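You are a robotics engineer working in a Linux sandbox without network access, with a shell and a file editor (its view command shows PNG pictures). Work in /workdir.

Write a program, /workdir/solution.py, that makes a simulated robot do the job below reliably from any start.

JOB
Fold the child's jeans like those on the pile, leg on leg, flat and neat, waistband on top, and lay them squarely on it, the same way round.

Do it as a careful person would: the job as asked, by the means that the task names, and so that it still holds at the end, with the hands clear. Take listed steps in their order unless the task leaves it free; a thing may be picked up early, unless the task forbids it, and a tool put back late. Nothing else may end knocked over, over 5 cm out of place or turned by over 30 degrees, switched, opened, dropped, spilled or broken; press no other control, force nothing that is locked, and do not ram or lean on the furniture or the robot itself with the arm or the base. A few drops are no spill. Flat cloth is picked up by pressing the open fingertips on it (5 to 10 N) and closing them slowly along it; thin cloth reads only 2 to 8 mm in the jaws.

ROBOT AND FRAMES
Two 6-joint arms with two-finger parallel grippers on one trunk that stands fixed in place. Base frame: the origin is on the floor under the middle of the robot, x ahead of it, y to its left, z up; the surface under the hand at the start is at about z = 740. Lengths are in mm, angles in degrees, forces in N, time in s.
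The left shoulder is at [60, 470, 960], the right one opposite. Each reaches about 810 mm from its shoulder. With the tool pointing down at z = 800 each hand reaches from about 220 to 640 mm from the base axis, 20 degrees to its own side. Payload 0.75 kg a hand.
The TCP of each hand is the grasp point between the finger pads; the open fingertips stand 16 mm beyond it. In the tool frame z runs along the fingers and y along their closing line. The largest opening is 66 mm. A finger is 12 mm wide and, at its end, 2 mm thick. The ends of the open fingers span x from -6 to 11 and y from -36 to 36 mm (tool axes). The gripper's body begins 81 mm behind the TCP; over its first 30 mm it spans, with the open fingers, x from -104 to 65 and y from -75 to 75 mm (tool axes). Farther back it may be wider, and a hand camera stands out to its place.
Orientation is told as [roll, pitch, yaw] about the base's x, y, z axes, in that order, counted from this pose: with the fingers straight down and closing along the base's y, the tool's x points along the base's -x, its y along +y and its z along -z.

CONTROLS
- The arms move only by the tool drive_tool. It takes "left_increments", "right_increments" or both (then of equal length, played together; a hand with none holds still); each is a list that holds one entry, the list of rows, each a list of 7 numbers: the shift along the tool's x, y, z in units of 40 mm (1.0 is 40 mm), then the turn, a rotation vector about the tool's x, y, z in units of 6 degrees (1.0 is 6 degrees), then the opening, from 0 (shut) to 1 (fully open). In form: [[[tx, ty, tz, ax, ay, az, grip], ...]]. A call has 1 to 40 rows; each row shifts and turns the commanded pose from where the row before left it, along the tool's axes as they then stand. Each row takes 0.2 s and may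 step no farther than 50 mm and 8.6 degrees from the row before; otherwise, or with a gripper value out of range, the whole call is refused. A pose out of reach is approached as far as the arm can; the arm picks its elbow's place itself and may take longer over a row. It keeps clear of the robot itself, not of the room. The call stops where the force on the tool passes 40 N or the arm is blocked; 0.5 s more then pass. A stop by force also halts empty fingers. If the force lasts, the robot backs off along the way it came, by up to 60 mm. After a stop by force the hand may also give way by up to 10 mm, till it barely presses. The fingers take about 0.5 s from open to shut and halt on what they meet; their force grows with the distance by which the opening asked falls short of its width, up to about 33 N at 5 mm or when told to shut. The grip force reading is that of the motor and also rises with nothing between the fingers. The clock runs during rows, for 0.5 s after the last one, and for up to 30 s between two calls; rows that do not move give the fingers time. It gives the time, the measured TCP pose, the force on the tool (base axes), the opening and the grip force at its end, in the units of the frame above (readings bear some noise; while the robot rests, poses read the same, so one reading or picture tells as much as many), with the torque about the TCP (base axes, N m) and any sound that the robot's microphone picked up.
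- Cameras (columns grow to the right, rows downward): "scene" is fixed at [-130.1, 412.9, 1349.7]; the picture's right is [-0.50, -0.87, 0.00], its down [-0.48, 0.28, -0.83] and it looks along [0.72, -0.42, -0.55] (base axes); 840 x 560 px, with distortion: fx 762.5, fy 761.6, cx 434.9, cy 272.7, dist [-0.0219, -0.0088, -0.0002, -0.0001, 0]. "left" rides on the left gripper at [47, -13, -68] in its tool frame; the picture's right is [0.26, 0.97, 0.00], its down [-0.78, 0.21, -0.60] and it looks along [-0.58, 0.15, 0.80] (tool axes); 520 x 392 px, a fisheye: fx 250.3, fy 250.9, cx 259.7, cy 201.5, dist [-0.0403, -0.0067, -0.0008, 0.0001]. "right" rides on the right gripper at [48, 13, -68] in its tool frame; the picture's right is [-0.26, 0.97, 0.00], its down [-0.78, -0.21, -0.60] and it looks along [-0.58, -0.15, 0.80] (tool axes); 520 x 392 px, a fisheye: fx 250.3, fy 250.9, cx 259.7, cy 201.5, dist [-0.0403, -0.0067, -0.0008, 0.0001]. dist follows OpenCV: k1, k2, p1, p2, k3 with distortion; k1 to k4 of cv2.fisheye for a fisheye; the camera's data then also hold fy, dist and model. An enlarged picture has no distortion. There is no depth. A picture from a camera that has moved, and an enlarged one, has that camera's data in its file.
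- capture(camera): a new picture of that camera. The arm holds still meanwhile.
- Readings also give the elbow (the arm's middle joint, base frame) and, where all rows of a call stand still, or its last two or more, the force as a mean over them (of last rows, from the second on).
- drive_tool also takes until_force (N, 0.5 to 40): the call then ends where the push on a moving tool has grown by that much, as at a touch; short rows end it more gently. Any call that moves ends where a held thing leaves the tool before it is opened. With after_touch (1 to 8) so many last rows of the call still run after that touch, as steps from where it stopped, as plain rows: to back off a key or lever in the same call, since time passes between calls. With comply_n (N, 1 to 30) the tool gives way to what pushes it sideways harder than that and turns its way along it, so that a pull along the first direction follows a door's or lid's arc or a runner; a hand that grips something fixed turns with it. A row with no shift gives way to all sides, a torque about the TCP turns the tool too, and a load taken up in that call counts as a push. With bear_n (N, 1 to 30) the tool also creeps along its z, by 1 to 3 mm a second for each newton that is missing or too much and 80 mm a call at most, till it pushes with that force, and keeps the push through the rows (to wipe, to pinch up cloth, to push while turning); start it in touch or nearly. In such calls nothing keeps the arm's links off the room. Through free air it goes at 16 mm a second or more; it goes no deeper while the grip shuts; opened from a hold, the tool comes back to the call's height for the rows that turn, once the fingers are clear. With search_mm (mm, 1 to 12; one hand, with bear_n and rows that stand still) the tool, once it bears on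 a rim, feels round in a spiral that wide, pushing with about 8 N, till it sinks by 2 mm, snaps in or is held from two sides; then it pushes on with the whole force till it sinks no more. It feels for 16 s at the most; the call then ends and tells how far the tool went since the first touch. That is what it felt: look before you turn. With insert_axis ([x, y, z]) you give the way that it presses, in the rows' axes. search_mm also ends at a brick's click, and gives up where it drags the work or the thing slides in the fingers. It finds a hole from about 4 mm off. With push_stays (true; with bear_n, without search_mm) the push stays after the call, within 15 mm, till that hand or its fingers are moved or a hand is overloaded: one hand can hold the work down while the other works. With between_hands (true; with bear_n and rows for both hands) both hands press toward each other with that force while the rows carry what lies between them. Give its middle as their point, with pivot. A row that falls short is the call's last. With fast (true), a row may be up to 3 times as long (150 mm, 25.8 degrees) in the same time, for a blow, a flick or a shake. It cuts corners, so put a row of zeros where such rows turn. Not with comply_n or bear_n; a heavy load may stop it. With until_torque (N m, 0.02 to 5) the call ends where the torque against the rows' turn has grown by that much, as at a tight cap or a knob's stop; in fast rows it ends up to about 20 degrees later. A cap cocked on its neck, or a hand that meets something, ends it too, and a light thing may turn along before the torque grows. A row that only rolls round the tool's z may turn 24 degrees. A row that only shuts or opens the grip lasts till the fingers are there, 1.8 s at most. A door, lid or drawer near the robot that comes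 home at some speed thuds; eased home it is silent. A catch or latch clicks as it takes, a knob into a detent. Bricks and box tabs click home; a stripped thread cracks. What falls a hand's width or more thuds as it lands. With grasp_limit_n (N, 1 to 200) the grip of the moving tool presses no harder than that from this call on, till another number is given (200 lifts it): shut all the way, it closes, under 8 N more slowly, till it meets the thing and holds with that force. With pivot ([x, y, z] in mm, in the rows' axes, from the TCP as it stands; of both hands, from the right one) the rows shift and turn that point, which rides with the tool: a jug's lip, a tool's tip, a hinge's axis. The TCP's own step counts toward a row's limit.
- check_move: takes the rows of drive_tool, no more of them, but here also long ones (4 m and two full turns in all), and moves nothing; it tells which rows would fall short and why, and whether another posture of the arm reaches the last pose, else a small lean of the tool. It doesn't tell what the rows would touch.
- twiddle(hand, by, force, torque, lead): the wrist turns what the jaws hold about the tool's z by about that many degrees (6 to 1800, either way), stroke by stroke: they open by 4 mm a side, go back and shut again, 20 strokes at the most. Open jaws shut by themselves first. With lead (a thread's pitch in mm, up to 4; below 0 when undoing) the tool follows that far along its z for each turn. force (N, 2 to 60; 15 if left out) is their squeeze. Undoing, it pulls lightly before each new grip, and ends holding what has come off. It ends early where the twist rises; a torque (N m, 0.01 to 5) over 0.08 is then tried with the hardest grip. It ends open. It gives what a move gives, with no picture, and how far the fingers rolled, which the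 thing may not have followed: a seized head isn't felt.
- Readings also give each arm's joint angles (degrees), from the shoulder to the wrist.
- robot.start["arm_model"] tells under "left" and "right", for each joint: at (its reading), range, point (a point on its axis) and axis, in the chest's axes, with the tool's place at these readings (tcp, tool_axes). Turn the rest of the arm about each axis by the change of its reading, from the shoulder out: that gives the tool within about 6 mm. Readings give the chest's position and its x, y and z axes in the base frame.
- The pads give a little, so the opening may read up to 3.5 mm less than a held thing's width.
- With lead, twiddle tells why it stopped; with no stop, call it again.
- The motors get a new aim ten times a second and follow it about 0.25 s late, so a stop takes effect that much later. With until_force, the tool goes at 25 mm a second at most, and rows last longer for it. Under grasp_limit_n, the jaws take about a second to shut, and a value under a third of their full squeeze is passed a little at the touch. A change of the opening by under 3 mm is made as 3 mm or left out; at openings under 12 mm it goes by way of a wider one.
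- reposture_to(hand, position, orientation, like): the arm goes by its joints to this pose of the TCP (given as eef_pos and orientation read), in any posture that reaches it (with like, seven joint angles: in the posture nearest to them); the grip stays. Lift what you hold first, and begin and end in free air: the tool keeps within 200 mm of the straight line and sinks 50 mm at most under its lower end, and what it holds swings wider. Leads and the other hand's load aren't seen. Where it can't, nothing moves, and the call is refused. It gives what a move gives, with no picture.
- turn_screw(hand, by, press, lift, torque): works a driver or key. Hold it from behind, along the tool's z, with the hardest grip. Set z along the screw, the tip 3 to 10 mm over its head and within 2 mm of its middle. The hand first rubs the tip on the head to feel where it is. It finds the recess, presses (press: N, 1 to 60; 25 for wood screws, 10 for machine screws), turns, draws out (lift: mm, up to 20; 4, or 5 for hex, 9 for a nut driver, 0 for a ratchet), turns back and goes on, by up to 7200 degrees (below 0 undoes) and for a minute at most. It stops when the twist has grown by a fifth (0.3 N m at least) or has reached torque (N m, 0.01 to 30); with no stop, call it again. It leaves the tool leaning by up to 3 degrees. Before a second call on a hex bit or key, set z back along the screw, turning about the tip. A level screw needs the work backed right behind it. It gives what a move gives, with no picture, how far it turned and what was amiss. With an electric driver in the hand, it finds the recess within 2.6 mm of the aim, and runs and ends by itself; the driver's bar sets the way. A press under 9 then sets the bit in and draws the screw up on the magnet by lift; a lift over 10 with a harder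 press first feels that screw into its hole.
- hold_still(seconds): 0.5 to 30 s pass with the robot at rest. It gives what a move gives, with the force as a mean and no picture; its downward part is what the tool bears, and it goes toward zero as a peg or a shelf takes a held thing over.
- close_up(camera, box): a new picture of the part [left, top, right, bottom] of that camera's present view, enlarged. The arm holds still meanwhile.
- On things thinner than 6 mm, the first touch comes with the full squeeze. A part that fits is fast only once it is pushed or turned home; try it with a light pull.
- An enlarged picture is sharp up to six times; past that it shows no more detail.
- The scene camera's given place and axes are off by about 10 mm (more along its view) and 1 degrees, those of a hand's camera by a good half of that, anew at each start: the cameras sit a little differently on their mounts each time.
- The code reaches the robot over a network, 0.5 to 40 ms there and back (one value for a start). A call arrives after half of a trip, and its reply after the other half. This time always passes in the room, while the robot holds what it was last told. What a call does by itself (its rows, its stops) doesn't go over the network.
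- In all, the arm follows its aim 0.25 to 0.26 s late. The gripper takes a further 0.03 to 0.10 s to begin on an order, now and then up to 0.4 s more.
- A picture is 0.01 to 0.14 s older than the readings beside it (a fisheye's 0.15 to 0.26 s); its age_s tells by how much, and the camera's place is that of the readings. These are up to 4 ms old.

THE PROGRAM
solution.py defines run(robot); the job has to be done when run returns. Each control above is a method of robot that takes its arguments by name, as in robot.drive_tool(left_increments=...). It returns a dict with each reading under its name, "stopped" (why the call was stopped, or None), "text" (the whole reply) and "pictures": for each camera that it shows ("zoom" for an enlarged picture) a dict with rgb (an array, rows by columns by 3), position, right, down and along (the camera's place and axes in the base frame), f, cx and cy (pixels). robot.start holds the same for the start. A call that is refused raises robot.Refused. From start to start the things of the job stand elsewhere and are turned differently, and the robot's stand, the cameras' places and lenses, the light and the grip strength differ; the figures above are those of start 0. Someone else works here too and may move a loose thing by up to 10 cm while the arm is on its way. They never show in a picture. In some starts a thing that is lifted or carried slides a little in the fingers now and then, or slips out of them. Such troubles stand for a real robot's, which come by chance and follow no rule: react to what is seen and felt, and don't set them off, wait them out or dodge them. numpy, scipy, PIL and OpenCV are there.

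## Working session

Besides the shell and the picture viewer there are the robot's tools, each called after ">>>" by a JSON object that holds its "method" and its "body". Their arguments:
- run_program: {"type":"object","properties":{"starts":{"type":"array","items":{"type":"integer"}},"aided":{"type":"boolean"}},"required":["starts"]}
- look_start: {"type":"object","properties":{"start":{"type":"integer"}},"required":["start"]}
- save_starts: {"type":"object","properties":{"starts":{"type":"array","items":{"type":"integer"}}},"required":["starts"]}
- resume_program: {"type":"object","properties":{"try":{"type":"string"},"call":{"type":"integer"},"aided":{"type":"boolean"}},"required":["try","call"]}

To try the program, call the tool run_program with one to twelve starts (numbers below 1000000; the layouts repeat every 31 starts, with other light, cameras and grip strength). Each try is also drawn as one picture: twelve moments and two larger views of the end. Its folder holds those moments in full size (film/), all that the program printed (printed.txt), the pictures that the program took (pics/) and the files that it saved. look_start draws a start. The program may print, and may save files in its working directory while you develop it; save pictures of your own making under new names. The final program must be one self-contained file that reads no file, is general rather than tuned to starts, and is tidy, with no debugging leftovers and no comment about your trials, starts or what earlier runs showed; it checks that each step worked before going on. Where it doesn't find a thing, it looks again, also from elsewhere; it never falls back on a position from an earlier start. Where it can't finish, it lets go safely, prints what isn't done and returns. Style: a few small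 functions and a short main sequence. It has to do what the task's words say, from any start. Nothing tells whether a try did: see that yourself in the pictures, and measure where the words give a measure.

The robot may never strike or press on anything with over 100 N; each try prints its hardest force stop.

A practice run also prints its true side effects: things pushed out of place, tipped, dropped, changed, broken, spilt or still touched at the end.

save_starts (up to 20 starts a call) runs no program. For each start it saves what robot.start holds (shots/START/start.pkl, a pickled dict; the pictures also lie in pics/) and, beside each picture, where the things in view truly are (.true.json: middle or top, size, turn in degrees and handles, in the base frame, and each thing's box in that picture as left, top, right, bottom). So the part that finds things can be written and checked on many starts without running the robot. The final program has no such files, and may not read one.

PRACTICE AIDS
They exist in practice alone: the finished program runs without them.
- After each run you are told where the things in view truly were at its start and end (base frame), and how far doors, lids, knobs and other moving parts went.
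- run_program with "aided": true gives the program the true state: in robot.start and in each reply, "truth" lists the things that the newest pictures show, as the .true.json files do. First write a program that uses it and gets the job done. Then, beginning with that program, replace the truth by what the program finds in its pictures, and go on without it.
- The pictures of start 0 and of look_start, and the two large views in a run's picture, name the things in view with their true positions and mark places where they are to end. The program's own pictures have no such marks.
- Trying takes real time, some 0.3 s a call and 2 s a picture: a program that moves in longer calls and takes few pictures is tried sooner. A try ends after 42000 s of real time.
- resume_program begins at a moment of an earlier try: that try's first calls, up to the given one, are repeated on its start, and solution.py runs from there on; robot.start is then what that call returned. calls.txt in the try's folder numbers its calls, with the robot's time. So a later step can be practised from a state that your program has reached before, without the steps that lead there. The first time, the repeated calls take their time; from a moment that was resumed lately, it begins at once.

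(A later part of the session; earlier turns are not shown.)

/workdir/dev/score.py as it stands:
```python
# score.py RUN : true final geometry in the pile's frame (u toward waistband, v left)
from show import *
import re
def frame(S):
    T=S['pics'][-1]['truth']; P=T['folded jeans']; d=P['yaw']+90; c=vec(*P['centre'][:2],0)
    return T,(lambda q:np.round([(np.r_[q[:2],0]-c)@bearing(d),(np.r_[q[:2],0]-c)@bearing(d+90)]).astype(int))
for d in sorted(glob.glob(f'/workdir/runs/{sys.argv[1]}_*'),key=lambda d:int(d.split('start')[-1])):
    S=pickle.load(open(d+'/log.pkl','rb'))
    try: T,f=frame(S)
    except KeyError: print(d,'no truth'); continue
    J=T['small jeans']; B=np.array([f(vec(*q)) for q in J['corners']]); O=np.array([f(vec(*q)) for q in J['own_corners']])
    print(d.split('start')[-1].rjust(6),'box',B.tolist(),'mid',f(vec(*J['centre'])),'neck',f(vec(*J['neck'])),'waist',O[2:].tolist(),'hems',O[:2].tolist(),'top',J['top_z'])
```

```bash
cd /workdir; cd dev; python3 score.py 028
```

```text
  2012 box [[120, -66], [112, 87], [-122, 78], [-122, -80]] mid [ 6 -3] neck [111  87] waist [[115, -22], [101, -28]] hems [[-21, -82], [-30, -82]] top 847.0
  2013 box [[118, -79], [114, 86], [-116, 74], [-116, -85]] mid [ 8 -7] neck [112  84] waist [[115, -23], [103, -33]] hems [[-27, -95], [-34, -86]] top 844.0
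  2014 box [[127, -70], [125, 82], [-110, 80], [-115, -78]] mid [14 -3] neck [124  79] waist [[124, -27], [109, -36]] hems [[-15, -81], [-19, -85]] top 846.0
  2015 box [[112, 82], [-115, 81], [-120, -77], [122, -65]] mid [ 9 -2] neck [109  78] waist [[111, -26], [93, -39]] hems [[-28, -82], [-22, -81]] top 845.0
  2016 box [[113, 90], [-124, 78], [-123, -85], [122, -71]] mid [6 1] neck [110  86] waist [[116, -9], [103, -31]] hems [[-11, -81], [-11, -70]] top 841.0
  2017 box [[118, -71], [109, 95], [-120, 74], [-114, -84]] mid [ 7 -3] neck [105  88] waist [[119, 3], [103, -26]] hems [[-34, -85], [-28, -87]] top 844.0
  2018 box [[128, -74], [115, 77], [-117, 67], [-115, -92]] mid [ 11 -12] neck [113  74] waist [[121, -29], [102, -42]] hems [[-17, -91], [-23, -85]] top 845.0
  2019 box [[127, -79], [110, 81], [-121, 64], [-117, -94]] mid [ 10 -12] neck [108  76] waist [[115, -21], [102, -41]] hems [[-13, -107], [-22, -96]] top 842.0
  2020 box [[120, 81], [-117, 73], [-121, -85], [120, -82]] mid [ 8 -8] neck [116  77] waist [[120, -18], [105, -39]] hems [[-23, -93], [-25, -88]] top 845.0
  2021 box [[118, -74], [111, 81], [-121, 74], [-119, -84]] mid [ 9 -5] neck [109  77] waist [[115, -28], [97, -42]] hems [[-15, -75], [-18, -83]] top 840.0
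  2022 box [[131, -85], [117, 76], [-106, 70], [-111, -90]] mid [ 16 -12] neck [115  70] waist [[118, -29], [103, -46]] hems [[-19, -95], [-26, -86]] top 841.0
  2023 box [[124, -82], [108, 85], [-118, 68], [-116, -90]] mid [  9 -10] neck [106  82] waist [[112, -20], [101, -33]] hems [[-20, -99], [-27, -91]] top 843.0
```

```bash
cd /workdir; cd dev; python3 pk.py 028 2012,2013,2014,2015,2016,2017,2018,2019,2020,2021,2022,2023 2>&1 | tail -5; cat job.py
```

```text
# ---------------------------------------------------------------- looking

# Fingertip place, yaw and lean of the views from which the cameras are checked against each other.
SURVEY = {"left": [(400, 330, 1020, 0, -25), (380, 200, 1020, 0, -30), (340, 300, 900, -50, 0),
                   (500, 400, 900, -90, 0), (540, 250, 870, 60, 0), (520, 330, 850, 0, 15)],
          "right": [(400, -385, 1030, 0, -25), (320, -120, 975, 0, -15), (330, -150, 900, 50, 0),
                    (480, -230, 900, 90, 0), (470, -120, 900, -60, 0), (540, -150, 870, 0, 20)]}
WATCHING = vec(400, -70, 1050), tool(-85, 42, -85)  # from here the left hand sees the pile


def look_from(arms, poses):
    arms.move({h: [pose, pose] for h, pose in poses.items()})
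    return [arms.picture(h) for h in poses]


def look_at(arms, spots):
    """Two pictures by each hand from as steeply above its spot as it can reach."""
    pictures = []
    for swing in (-20, 20):
        poses = {}
        for hand, spot in spots.items():
            yaw = heading(arms.from_shoulder(hand, spot)) + swing
            for lean in range(24, -30, -3):
                poses[hand] = vec(*spot[:2], 1010) - (75 - 3.5 * lean) * bearing(yaw), tool(yaw, -lean, yaw)
                if arms.stretch(hand, *poses[hand]) < 560:
                    break
        pictures += look_from(arms, poses)
    return pictures


def survey(arms, aside):
    """Look over the whole table, measure the arms' errors if that is still needed, and find pile, jeans and wall."""
    tag("survey")  # dev
    pictures = [arms.picture(h) for h in HANDS]
    for views in zip(*SURVEY.values()):
        pictures += look_from(arms, {h: arms.reachable(h, vec(x, y + aside, z), tool(yaw + aside / 3, lean))
                                     for h, (x, y, z, yaw, lean) in zip(HANDS, views)})
    if not arms.proven:
        errors, misfit = calibrate(pictures)
        note("misfit", (misfit * 100).astype(int), {h: np.r_[np.degrees(e[:6])] for h, e in errors.items()})  # dev
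        check(np.median(misfit) < 0.15, "the pictures of the table don't agree")
        arms.correct(errors)
    pile = look_at_pile(arms, find_pile(pictures))
    beside_pile = [picture for picture in pictures if picture["position"][1] > pile.middle()[1] + 80]
    return pile, find_jeans(beside_pile, pile, -90), find_wall(pictures)


def look_at_pile(arms, guess):
    """The pile from above, with u running toward its waistband."""
    tag("pile")  # dev
    pictures = look_at(arms, {"right": guess.middle()})
    pile = find_pile(pictures)
    seen("pile", pile); note("mark", waistband_mark(pictures, pile))  # dev
    return Outline(pile.points, pile.direction - 180) if waistband_mark(pictures, pile) < 0.4 else pile


def look_at_jeans(arms, guess, pile):
    """Look at the jeans where they ought to lie, and again where they do if that is elsewhere."""
    for _ in range(3):
        middle = guess.middle()
        if guess.length > 1.5 * pile.length:
            spots = {"left": guess.at(0.2 * guess.length, 0), "right": guess.at(0.8 * guess.length, 0)}
        else:
            spots = {"right": middle}
            arms.move({"left": (vec(400, max(middle[1], 0) + 250, 970), tool(-90))})
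        guess = find_jeans(look_at(arms, spots), pile, guess.direction)
        seen("jeans", guess)  # dev
        if np.linalg.norm(guess.middle() - middle) < 70:
            return guess
    raise Trouble("the jeans don't stay where I look for them")


def look_at_free_end(arms, strip, pile):
    """The strip whose waist the left hand holds, placed by where the right hand sees its other end."""
    found = find_jeans(look_at(arms, {"right": strip.at(strip.length - 95, 0)}), pile, strip.direction)
    placed = strip.placed(found.at(found.length - strip.length, (strip.width - found.width) / 2), found.direction)
    seen("end of strip", found); note("moved by", *strip.place_of(placed.origin), "turn", placed.direction - strip.direction)  # dev
    check(abs(strip.place_of(placed.origin)[0]) < 60, "the strip isn't as long as it should be")
    return placed


def watch_pile(arms):
    """The pile as the left hand sees it from the side, which serves only to tell changes; None if it doesn't."""
    pictures = look_from(arms, {"left": WATCHING})
    with suppress(Trouble):
        return find_pile(pictures)


def follow_pile(pile, before, now):
    """The pile, moved as far as two looks from the same place differ."""
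    if not (before and now):
        return pile
    shift, swing = now.middle() - before.middle(), (now.direction - before.direction + 90) % 180 - 90
    note("pile from left", shift[:2], "turn", swing, "gap", size_gap(now, before), "abs", (now.middle() - pile.middle())[:2])  # dev
    if np.linalg.norm(shift) < 15 + size_gap(now, before):
        return pile
    direction = pile.direction + swing
    return pile.placed(pile.middle() + shift - pile.length / 2 * bearing(direction), direction)


# ---------------------------------------------------------------- gripping

HOVER = 32  # the height from which a pinch takes its last look
SCOOP_LEAN = 59  # flat enough for the lower fingertip to slide along the table
END_DEPTH, PACKET_DEPTH = 18, 36  # how far it slides under an end of the jeans and under the folded packet


def edge_beyond(picture, edge, outward, most):
    """How far beyond the expected point a picture shows the cloth's edge, with its dark openings."""
    out, side, _ = np.moveaxis(grid(np.arange(-most, most + 1), np.arange(-3, 4), 0), -1, 0)
    points = edge + out[..., None] * bearing(outward) + side[..., None] * bearing(outward + 90)
    denim, light, _ = sample(picture, points)[0].mean(axis=1).T
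    return np.sum((denim > 0.5) | (light < np.log(0.22 * picture["wood"][0]))) - most - 0.5


def edge_miss(picture, cloth, edge, outward, limit):
    """The same from close by, making sure that the cloth hasn't been moved."""
    miss = edge_beyond(picture, edge, outward, limit + 12)
    note("edge miss", miss, "bare%", 100 * bare_share(picture, cloth)); SAVE["marks"].setdefault(SAVE["tag"], []).extend([edge, edge + miss * bearing(outward)])  # dev
    check(abs(miss) < limit and bare_share(picture, cloth) < 0.2, "the jeans aren't where I saw them")
    return miss


def touch_down(arms, aims, force):
    """Lower each hand over its aim, step by step, till a fingertip presses on the table."""
    for step in range(14):
        shifts = {}
        for hand, aim in aims.items():
            (tip, axes), missing = arms.pose(hand), force - arms.reply[hand + "_wrist_force"][2]
            height = tip[2] - HALF_OPENING * abs(axes[2, 1]) - TABLE
            if step < 2:
                shifts[hand] = (aim - tip) * [1, 1, 0] + ((16, 5)[step] - height) * UP
            elif height > 12 or missing > 0:
                shifts[hand] = -max(height - 5, 1.2 + 0.5 * missing) * UP
        if not shifts:
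            return
        arms.shift(shifts, step=12)
    raise Trouble("the fingers don't get down to the table")


def check_hold(arms, hands, thickness=1.0):
    check(all(arms.width(hand) > thickness for hand in hands), "the cloth isn't in the fingers")


def pinch_pose(arms, hand, spot, outward):
    """The open hand with its inner fingertip over a spot, leaning sideways as far as reach needs; None if it can't."""
    tip = spot + HALF_OPENING * bearing(outward) + HOVER * UP
    yaw = outward - 90 * np.sign(arms.from_shoulder(hand, tip) @ bearing(outward - 90))
    for lean in range(0, 43):
        if arms.stretch(hand, tip, tool(yaw, lean, yaw)) < MOST_STRETCH:
            return tip, tool(yaw, lean, yaw)
    return None


def try_pinch(arms, cloth, spots, force):
    """Press the open fingertips on the cloth's edge and shut them; return where the inner ones caught it."""
    hover = {h: pinch_pose(arms, h, *spots[h]) for h in spots}
    arms.move({h: [(tip + 50 * UP, axes), (tip, axes), (tip, axes)] for h, (tip, axes) in hover.items()},
              grips={h: 1.0 for h in spots})
    aims = {}
    for hand, (spot, outward) in spots.items():
        edge = spot + cloth.to_edge(spot, outward) * bearing(outward) + 6 * UP
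        aims[hand] = hover[hand][0] + edge_miss(arms.picture(hand), cloth, edge, outward, 14) * bearing(outward)
    touch_down(arms, aims, force)
    held = {h: arms.pose(h)[0] - HALF_OPENING * bearing(outward) for h, (_, outward) in spots.items()}
    paths = {h: [(arms.goal[h][0] - inward * bearing(outward), arms.goal[h][1]) for inward in np.linspace(12, 45, 11)]
             for h, (_, outward) in spots.items()}
    arms.follow(paths, {h: 0.0 for h in spots}, grasp_limit_n=25)
    [arms.picture(h) for h in spots]  # dev
    return {h: at for h, at in held.items() if arms.width(h) > 1 and not once("miss " + h)}  # dev
    return {h: at for h, at in held.items() if arms.width(h) > 1}


def pinch(arms, cloth, spots):
    """Pinch the cloth at each hand's (spot, outward heading), again with a hand that stays empty."""
    held = {}
    for force in (8, 9, 10):
        held.update(try_pinch(arms, cloth, {h: spot for h, spot in spots.items() if h not in held}, force))
        if len(held) == len(spots):
            return held
    raise Trouble("the fingers don't catch the cloth")


def scooping(hand, direction, lean):
    """The tool pointing toward a heading, one finger above the other."""
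    return tool(direction + (90 if hand == "left" else -90), lean, direction)


def scoop_heading(hand, edge, inward, wall):
    """The heading nearest to inward that keeps the hand off the robot's body and the wrist off the wall."""
    for direction in inward + np.arange(0, 50, 2) * (-1 if hand == "left" else 1):
        axes = scooping(hand, direction, SCOOP_LEAN)
        wrist, camera = edge - WRIST_TO_TIP * axes[:, 2], edge + axes @ vec(65, 0, -100)
        if min(wrist[0] - 55, camera[0]) > 190 and wrist[1] < wall - 25:
            return direction
    raise Trouble("there is no room for the hand at the end of the jeans")


def scoop(arms, hand, cloth, wall, depth, thickness):
    """Slide the lower finger so far under the hand's own end of the cloth and shut; return the (u, v) held."""
    u, outward = (25, cloth.direction + 180) if hand == "left" else (cloth.length - 25, cloth.direction)
    inside = cloth.at(u, cloth.middle_at(u)) - 35 * bearing(outward)
    edge = inside + cloth.to_edge(inside, outward) * bearing(outward)
    direction = scoop_heading(hand, edge, outward + 180, wall)
    axes, ahead = scooping(hand, direction, SCOOP_LEAN), bearing(direction)
    sideways = (ahead @ cloth.across) * cloth.across
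    edge -= (depth + 25) * sideways
    above = HALF_OPENING * axes[:, 1] * np.sign(axes[2, 1])
    ready = edge - 14 * ahead + above + 22 * UP
    approach = [(ready + 90 * UP, scooping(hand, direction, 35)), (ready + 40 * UP, axes), (ready, axes), (ready, axes)]
    arms.move({hand: approach})
    miss = edge_miss(arms.picture(hand), cloth, edge - 22 * cloth.across + 2 * UP, direction + 180, 32)
    touch_down(arms, {hand: edge - (miss + 8) * ahead + above}, 6)
    tip = arms.goal[hand][0] + 0.3 * (arms.reply[hand + "_wrist_force"][2] - 4) * UP
    gap = (edge + above - arms.pose(hand)[0]) @ ahead - miss + 8
    arms.move({hand: [(tip + gap * ahead, axes), (tip + (gap + depth) * ahead + 3 * UP, axes)]}, step=7)
    arms.set_grip({hand: 0.0}, grasp_limit_n=33)
    arms.picture(hand); note(hand, "scooped", *cloth.place_of(arms.pose(hand)[0] + miss * ahead), "swerve", direction - outward - 180, "w", arms.width(hand))  # dev
    if arms.width(hand) < thickness:
        arms.set_grip({hand: 1.0})
        arms.move({hand: approach[::-1]}, step=15)
        raise Trouble("the fingers didn't get round all the layers")
    return cloth.place_of(arms.pose(hand)[0] + miss * ahead - 14 * sideways)


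def let_go(arms, hands):
    arms.set_grip({h: 1.0 for h in hands})
    arms.move({h: arms.reachable(h, arms.goal[h][0] + 90 * UP, arms.goal[h][1]) for h in hands}, step=30)


def back_off(arms, hands):
    """Set down whatever these hands hold, let go and bring them back up."""
    tag("back off")  # dev
    for hand in hands:
        with suppress(Trouble, arms.robot.Refused):
            if arms.grip[hand] < 1 < arms.width(hand):
                arms.shift({hand: (TABLE + 25 - arms.pose(hand)[0][2]) * UP}, step=15, until_force=15)
    with suppress(Trouble, arms.robot.Refused):
        let_go(arms, hands)
    for hand in hands:
        with suppress(arms.robot.Refused):
            arms.go_home(hand)


# ---------------------------------------------------------------- folding

HEM_ROOM = 165  # what the right hand needs between the hems and the pile
LANE_Y, WAIST_Y = 375, 470  # where the waist lies for the second and the third fold
BEND = 26  # the length of cloth that the fold at the waist takes up
# The flanks of the open fingers and the camera's housing, from the fingertips, and the room that each needs.
HAND_BULK = [(vec(0, -57, -52), 30), (vec(0, 57, -52), 30), (vec(60, 13, -90), 8)]


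def far_leg_spots(arms, jeans):
    """Where to pinch the far leg, at its hip and at its hem's corner: each hand's (spot, outward heading)."""
    across, spots = jeans.direction + 90, {}
    hip = jeans.at(85, jeans.to_edge(jeans.at(85, 0), across) - 25)
    corner = jeans.points[np.argmax(jeans.points @ bearing(across - 45))] - 29 * bearing(across - 45) + TABLE * UP
    for hand, spot, slants in (("left", hip, range(18, 70, 5)), ("right", corner, range(-45, -75, -5))):
        headings = [across + slant for slant in slants if pinch_pose(arms, hand, spot, across + slant)]
        check(headings, "the jeans are out of reach")
        spots[hand] = spot, headings[0]
    return spots


def pile_in_the_way(arms, jeans, pile):
    """Whether the right hand would touch the pile as it pinches the far hem."""
    tip, axes = pinch_pose(arms, "right", *far_leg_spots(arms, jeans)["right"])
    for part, margin in HAND_BULK:
        point = tip - HOVER * UP + axes @ part
        beside = np.linalg.norm(pile.points[:, :2] - point[:2], axis=1).min()
        note("bulk gap", np.hypot(beside, max(point[2] - PILE_TOP, 0)))  # dev
        if np.hypot(beside, max(point[2] - PILE_TOP, 0)) < margin:
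            return True
    return False


def make_room(arms, jeans, pile, wall):
    """Draw the open jeans a little away from the pile; return both as they lie then."""
    tag("room")  # dev
    waist = scoop(arms, "left", jeans, wall, END_DEPTH, 0.5)
    jeans = draw_by_waist(arms, jeans, waist, 62, wall - 115)  # the hand has to fit behind the waist again
    let_go(arms, ["left"])
    pile = look_at_pile(arms, pile)
    return look_at_jeans(arms, jeans, pile), pile


def fold_leg_on_leg(arms, jeans):
    """Turn the far leg over onto the near one; return where the strip ought to lie."""
    tag("pinch1")  # dev
    spots = far_leg_spots(arms, jeans)
    held = pinch(arms, jeans, spots)
    arms.proven = True
    tag("fold1")  # dev
    paths = {h: [] for h in HANDS}
    for hand in HANDS:
        (u, v), axes = jeans.place_of(held[hand]), arms.goal[hand][1]
        upright, slant = turn_between(axes, tool(yaw_of(axes))), spots[hand][1] - jeans.direction - 90
        note(hand, "held", u, v, "slant", slant, "lean", np.degrees(np.linalg.norm(upright)))  # dev
        for share in np.arange(1, 17) / 16:
            side, rise = np.cos(np.pi * share), np.sin(np.pi * share)
            if hand == "left":
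                height = 0.92 * v * rise + 6 + 19 * share ** 2
                tip = jeans.at(u + 8 * rise - 4 * share, v * side + 16 * share, height)
            else:
                height = np.interp(side, [-1, -0.45, 0, 0.55, 0.9, 1], [20, 70, 120, 100, 45, 6])
                tip = jeans.at(u - 8 * rise + 2 * share, v * side - 6 * share, height)
            swing = np.radians(-2 * slant) * np.clip((share - 0.15) / 0.65, 0, 1)
            paths[hand].append(arms.reachable(hand, tip, turn(swing * UP) @ turn(0.45 * share * upright) @ axes))
    arms.follow(paths)
    arms.settle({h: path[-1] for h, path in paths.items()})
    [arms.picture(h) for h in HANDS]  # dev
    check_hold(arms, HANDS)
    let_go(arms, HANDS)
    tag("strip")  # dev
    return jeans.placed(jeans.at(0, -jeans.width / 4), jeans.direction)


def turn_over(arms, hand, cloth, end, height):
    """Carry the end that a hand holds in an arc to a point, mirroring the tool's yaw as the cloth turns; let go."""
    start, axes = arms.goal[hand]
    swing = turn_between(axes, tool(2 * (cloth.direction + 90) - yaw_of(axes)))
    path = []
    for share in np.linspace(0, 1, int(np.linalg.norm(end - start) / 21))[1:]:
        tip = start + (end - start) * (1 - np.cos(np.pi * share)) / 2 + height * np.sin(np.pi * share) * UP
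        path.append(arms.reachable(hand, tip, turn(swing * min(1, 1.3 * share)) @ axes))
    arms.follow({hand: path})
    arms.settle({hand: path[-1]})
    arms.picture(hand)  # dev
    check_hold(arms, [hand])
    let_go(arms, [hand])


def draw_by_waist(arms, strip, waist, distance, wall):
    """Draw the cloth so far to the left as the wall allows, in line with its middle so that it doesn't turn."""
    tip, axes = arms.goal["left"]
    line, upright = strip.at(*waist) - strip.at(290, -10), tool(yaw_of(axes))
    pull = line * max(min(distance, wall - 65 - tip[1]), 0) / line[1]
    arms.move({"left": [(tip + 3 * UP, upright), (tip + 3 * UP + pull, upright)]}, step=20)
    check_hold(arms, ["left"])
    return strip.placed(strip.origin + pull, strip.direction)


def take_hems(arms, strip, pile, wall):
    """Scoop up the hems while the left hand keeps the waist; return the strip as it lies and the (u, v) held."""
    for tries_left in (2, 1, 0):
        try:
            tag("hem")  # dev
            strip = look_at_free_end(arms, strip, pile)
            return strip, scoop(arms, "right", strip, wall, END_DEPTH, 2.5)
        except Trouble as trouble:
            check(tries_left, trouble)
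            note("HEM TROUBLE", trouble)  # dev
            back_off(arms, ["right"])


def fold_hems(arms, strip, waist, pile, wall):
    """Stretch the strip out in front of the robot and fold its hems over the knees; return the doubled strip."""
    u, v = strip.place_of(pile.points)
    room = np.min(u[np.abs(v - strip.middle_at(strip.length - 25)) < 125], initial=np.inf) - strip.length
    note("room", room)  # dev
    strip = draw_by_waist(arms, strip, waist, max(HEM_ROOM - room, 5), wall)
    strip, (u, v) = take_hems(arms, strip, pile, wall)
    tag("fold2")  # dev
    lane = strip.placed(vec(np.clip(strip.middle()[0], 360, 395), LANE_Y, 0), -90)
    square = turn(np.radians(lane.direction - strip.direction) * UP)
    tip, raised = arms.goal["right"][0], tool(yaw_of(arms.goal["right"][1]), 25, strip.direction + 180)
    left_way = [arms.goal["left"], (lane.at(*waist, 30), square @ arms.goal["left"][1])]
    right_way = [(tip + 65 * UP - 10 * strip.along, raised), (lane.at(u - 20, v, 95), square @ raised)]
    arms.move({"left": left_way, "right": right_way}, step=25)
    check_hold(arms, HANDS)
    lane.length = 2 * pile.length + BEND
    turn_over(arms, "right", lane, lane.at(2 * lane.length - u, v - 9, 26), 55)
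    return lane


def fold_waist(arms, strip, waist, pile, wall):
    """Draw the doubled strip clear of the pile and lay its waistband on the fold of the hems."""
    tag("doubled")  # dev
    u, v = waist
    strip = draw_by_waist(arms, strip, waist, WAIST_Y - u - arms.goal["left"][0][1], wall)
    strip = look_at_free_end(arms, strip, pile)
    arms.move({"right": (vec(400, -230, 1000), tool(20))})
    tag("fold3")  # dev
    turn_over(arms, "left", strip, strip.at(strip.length - u + 2, v - 1, 38), 135)
    return pile.placed(strip.at(strip.length - pile.length, 0), strip.direction)


def fold_in_thirds(arms, strip, pile, wall):
    """Fold the hems over the knees, unless that is done, and the waist over both; return where that ought to lie."""
    tag("waist")  # dev
    waist = scoop(arms, "left", strip, wall, END_DEPTH, 3.0)
    if strip.length > 2.45 * pile.length:
        strip = fold_hems(arms, strip, waist, pile, wall)
    return fold_waist(arms, strip, waist, pile, wall)


# ---------------------------------------------------------------- laying it on the pile

TWIST = 2.5  # how far the hanging packet turns in the fingers


def lift_packet(arms, packet, pile, wall):
    """Take the packet by its waistband end and let it hang in front of the pile; return the (u, v) held."""
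    tag("scoop")  # dev
    behind = arms.reachable("left", packet.at(-130, 0, 230), tool(packet.direction))
    fold = packet.at(0, 0, 8), packet.direction + 180
    before = edge_beyond(look_from(arms, {"left": behind})[0], *fold, 50)
    u, v = scoop(arms, "right", packet, wall, PACKET_DEPTH, 10)
    pushed = edge_beyond(arms.picture("left"), *fold, 50) - before
    u += np.clip(pushed, 0, PACKET_DEPTH)  # as far as the finger has pushed the packet, it holds less of it
    note("pushed", pushed, "before", before); tag("carry")  # dev
    tip, inward, high = arms.pose("right")[0], packet.direction + 180, PILE_TOP + u + 30
    before_pile = vec(min(pile.origin[0], 290), pile.origin[1], high)
    way = [(tip + 50 * UP + 20 * packet.along, scooping("right", inward, 50)),
           (tip + 140 * UP + 80 * packet.along, scooping("right", inward, 30)),
           (tip * [1, 1, 0] + 170 * packet.along + high * UP, scooping("right", inward + 30, 0)),
           (before_pile, scooping("right", max(pile.direction, 0) + 180, 0))]
    arms.move({"right": [arms.reachable("right", *pose) for pose in way],
               "left": [arms.goal["left"]] * 2 + [(vec(400, 120, 1000), tool(-85, 20, -85)), WATCHING]}, step=28)
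    check_hold(arms, ["right"], 8)
    return u, v


def lay_on_pile(arms, packet, pile, u, v):
    """Set the lower end of the packet, held at (u, v), on the pile's first edge and lay it down along the pile."""
    tag("lay")  # dev
    pile = pile.placed(pile.origin, pile.direction - TWIST)
    top, near, back = PILE_TOP - TABLE, (pile.length - packet.length) / 2 + 4, pile.direction + 180
    last_axes = arms.reachable("right", pile.at(near + u, v, top + 28), scooping("right", back, 45))[1]
    reach = u - np.interp(-last_axes[:, 2] @ pile.along, [0, 0.5], [22, 11])  # an upright hand takes up more cloth
    path = [arms.reachable("right", pile.at(near + reach * np.sin(angle), v, top + 28 + (u - 43) * np.cos(angle)),
                           scooping("right", back, np.degrees(angle) / 2)) for angle in np.linspace(0, np.pi / 2, 15)]
    arms.move({"right": (path[0][0] + 40 * UP, path[0][1])}, step=25)
    arms.move({"right": path[0]}, step=20)
    arms.picture("left")  # dev
    arms.follow({"right": path[1:]})
    arms.settle({"right": path[-1]})
    arms.picture("left"); note("release lean", np.degrees(np.arcsin(-path[-1][1][:, 2] @ pile.along))); tag("release")  # dev
    check_hold(arms, ["right"], 8)


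def slide_out(arms, pile):
    """Open the right hand and draw its lower finger out from under the jeans on the pile."""
    arms.shift({"right": 10 * UP}, step=4, grips={"right": 0.6})
    tip, back = arms.goal["right"][0], pile.direction + 180
    way = [arms.reachable("right", tip + out * pile.along + up * UP, scooping("right", back, lean))
           for out, up, lean in ((45, 30, 25), (65, 100, 10))]
    arms.move({"right": way}, step=15)
    arms.set_grip({"right": 1.0})


def overhang(arms, pile):
    """Look how far the jeans on the pile stand over its edges."""
    tag("end")  # dev
    patches = denim_patches(look_at(arms, {"right": pile.middle()}), PILE_TOP + 33, 100)
    check(patches, "I don't see the jeans on the pile")
    u, v = pile.place_of(min(patches, key=lambda patch: patch[:, 1].mean()))
    seen("end", Outline(min(patches, key=lambda patch: patch[:, 1].mean()), pile.direction)); note("over", -np.percentile(u, 1), np.percentile(u, 99) - pile.length, np.percentile(np.abs(v), 98) - pile.width / 2); tag("side"); arms.picture("left")  # dev
    first, last = np.percentile(u, [1, 99])
    return max(-first, last - pile.length, np.percentile(np.abs(v), 98) - pile.width / 2)


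# ---------------------------------------------------------------- the job

def fold_and_stack(arms, aside):
    """Look how far the jeans are folded and do the rest; return how far they stand over the pile's edges."""
    pile, jeans, wall = survey(arms, aside)
    seen("jeans", jeans); note("wall", wall); SAVE["wall"] = wall  # dev
    if legs_apart(jeans):
        if pile_in_the_way(arms, jeans, pile):
            jeans, pile = make_room(arms, jeans, pile, wall)
        jeans = fold_leg_on_leg(arms, jeans)
    jeans = look_at_jeans(arms, jeans, pile)
    check(jeans.width < 1.3 * pile.width, "the jeans don't lie leg on leg")
    if jeans.length > 1.5 * pile.length:
        jeans = fold_in_thirds(arms, jeans, pile, wall)
    pile, watched = look_at_pile(arms, pile), watch_pile(arms)
    tag("packet")  # dev
    jeans = look_at_jeans(arms, jeans, pile)
    check(size_gap(jeans, pile) < 50, "the folded jeans aren't the size of those on the pile")
    held = lift_packet(arms, jeans, pile, wall)
    pile = follow_pile(pile, watched, watch_pile(arms))
    lay_on_pile(arms, jeans, pile, *held)
    slide_out(arms, pile)
    return overhang(arms, pile)


def run(robot):
    arms = Arms(robot)
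    for aside in (0, 25, -25, 12, -12):
        try:
            over = fold_and_stack(arms, aside)
            print("Done" if over < 20 else f"Not done: the jeans stand {over:.0f} mm over the pile's edge")
            return
        except (Trouble, robot.Refused, ValueError) as trouble:
            print("Trouble:", trouble)
            note("TROUBLE", trouble)  # dev
            back_off(arms, HANDS)
    print("Not done: the jeans aren't folded and on the pile")
```

View /workdir/view/a.png

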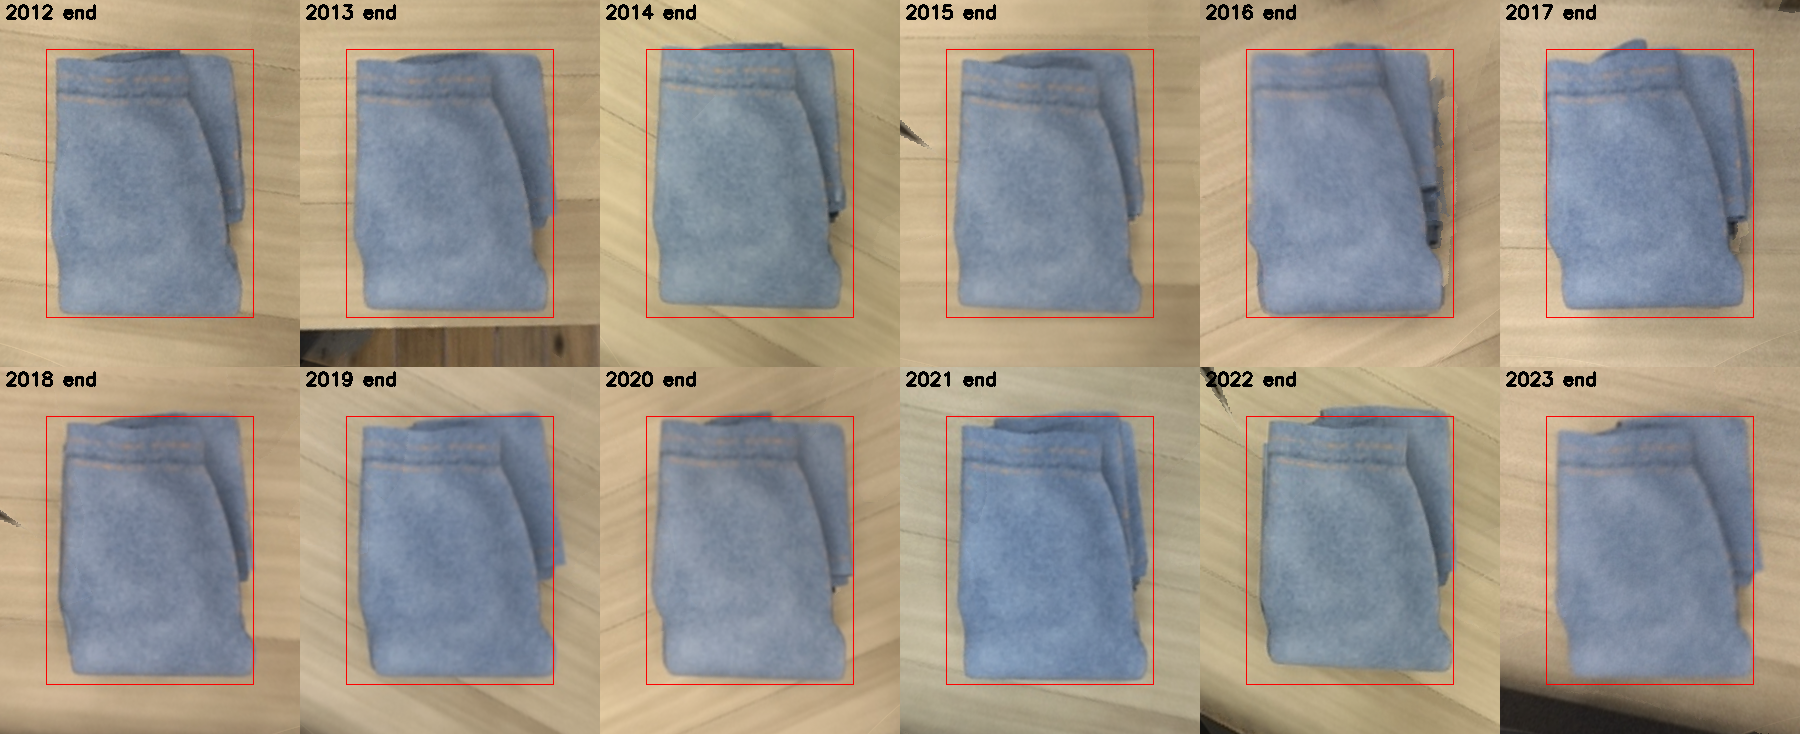

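```bash
cd /workdir/dev; cat pk.py; cat score.py; python3 pk.py 028 2012,2016,2018,2019,2022,2023 both 2>&1 | tail -5
```

```text
# pk.py RUN starts : packet before the lift, and on the pile in the pile's frame with the pile's nominal box
from show import *
ims=[]
def view(ps,o,d,z,label,box):
    U,V=np.meshgrid(np.arange(165,-165,-0.9),np.arange(135,-135,-0.9),indexing='ij'); P=o*[1,1,0]+U[...,None]*bearing(d)+V[...,None]*bearing(d+90)+z*UP; tot=0;cov=1e-9
    for p in ps:
        prep(p); px=project(p,P,p['error']).astype(np.float32); l,rays=sample(p,P)
        im=cv2.remap(p['rgb'],px[...,0],px[...,1],cv2.INTER_CUBIC).astype(np.float32); im*=160/np.percentile(p['rgb'].mean(2),80)
        w=(l[...,2]>0.99)+1e-3; tot=tot+im*w[...,None]; cov=cov+w[...,None]
    im=np.clip(tot/cov,0,255).astype(np.uint8)
    if box: cv2.rectangle(im,(int((135-93)/.9),int((165-120.5)/.9)),(int((135+93)/.9),int((165+120.5)/.9)),(255,0,0),1)
    cv2.putText(im,label,(5,18),0,0.6,(0,0,0),2); return im
for s in sys.argv[2].split(','):
    S=load(f'/workdir/runs/{sys.argv[1]}_start{s}'); seen={n:o for n,t,o in S['seen']}; mid=lambda o:o['origin']+o['along']*o['length']/2
    if len(sys.argv)>3: ims.append(view([p for p in S['pics'] if p['tag']=='packet'][-2:],mid(seen['jeans']),seen['jeans']['direction'],765,s+' packet',1))
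    ims.append(view([p for p in S['pics'] if p['tag']=='end'][-2:],mid(seen['pile']),seen['pile']['direction'],818,s+' end',1))
sheet(ims,6)
# score.py RUN : true final geometry in the pile's frame (u toward waistband, v left)
from show import *
import re
def frame(S):
    T=S['pics'][-1]['truth']; P=T['folded jeans']; d=P['yaw']+90; c=vec(*P['centre'][:2],0)
    return T,(lambda q:np.round([(np.r_[q[:2],0]-c)@bearing(d),(np.r_[q[:2],0]-c)@bearing(d+90)]).astype(int))
for d in sorted(glob.glob(f'/workdir/runs/{sys.argv[1]}_*'),key=lambda d:int(d.split('start')[-1])):
    S=pickle.load(open(d+'/log.pkl','rb'))
    try: T,f=frame(S)
    except KeyError: print(d,'no truth'); continue
    J=T['small jeans']; B=np.array([f(vec(*q)) for q in J['corners']]); O=np.array([f(vec(*q)) for q in J['own_corners']])
    print(d.split('start')[-1].rjust(6),'box',B.tolist(),'mid',f(vec(*J['centre'])),'neck',f(vec(*J['neck'])),'waist',O[2:].tolist(),'hems',O[:2].tolist(),'top',J['top_z'])
```

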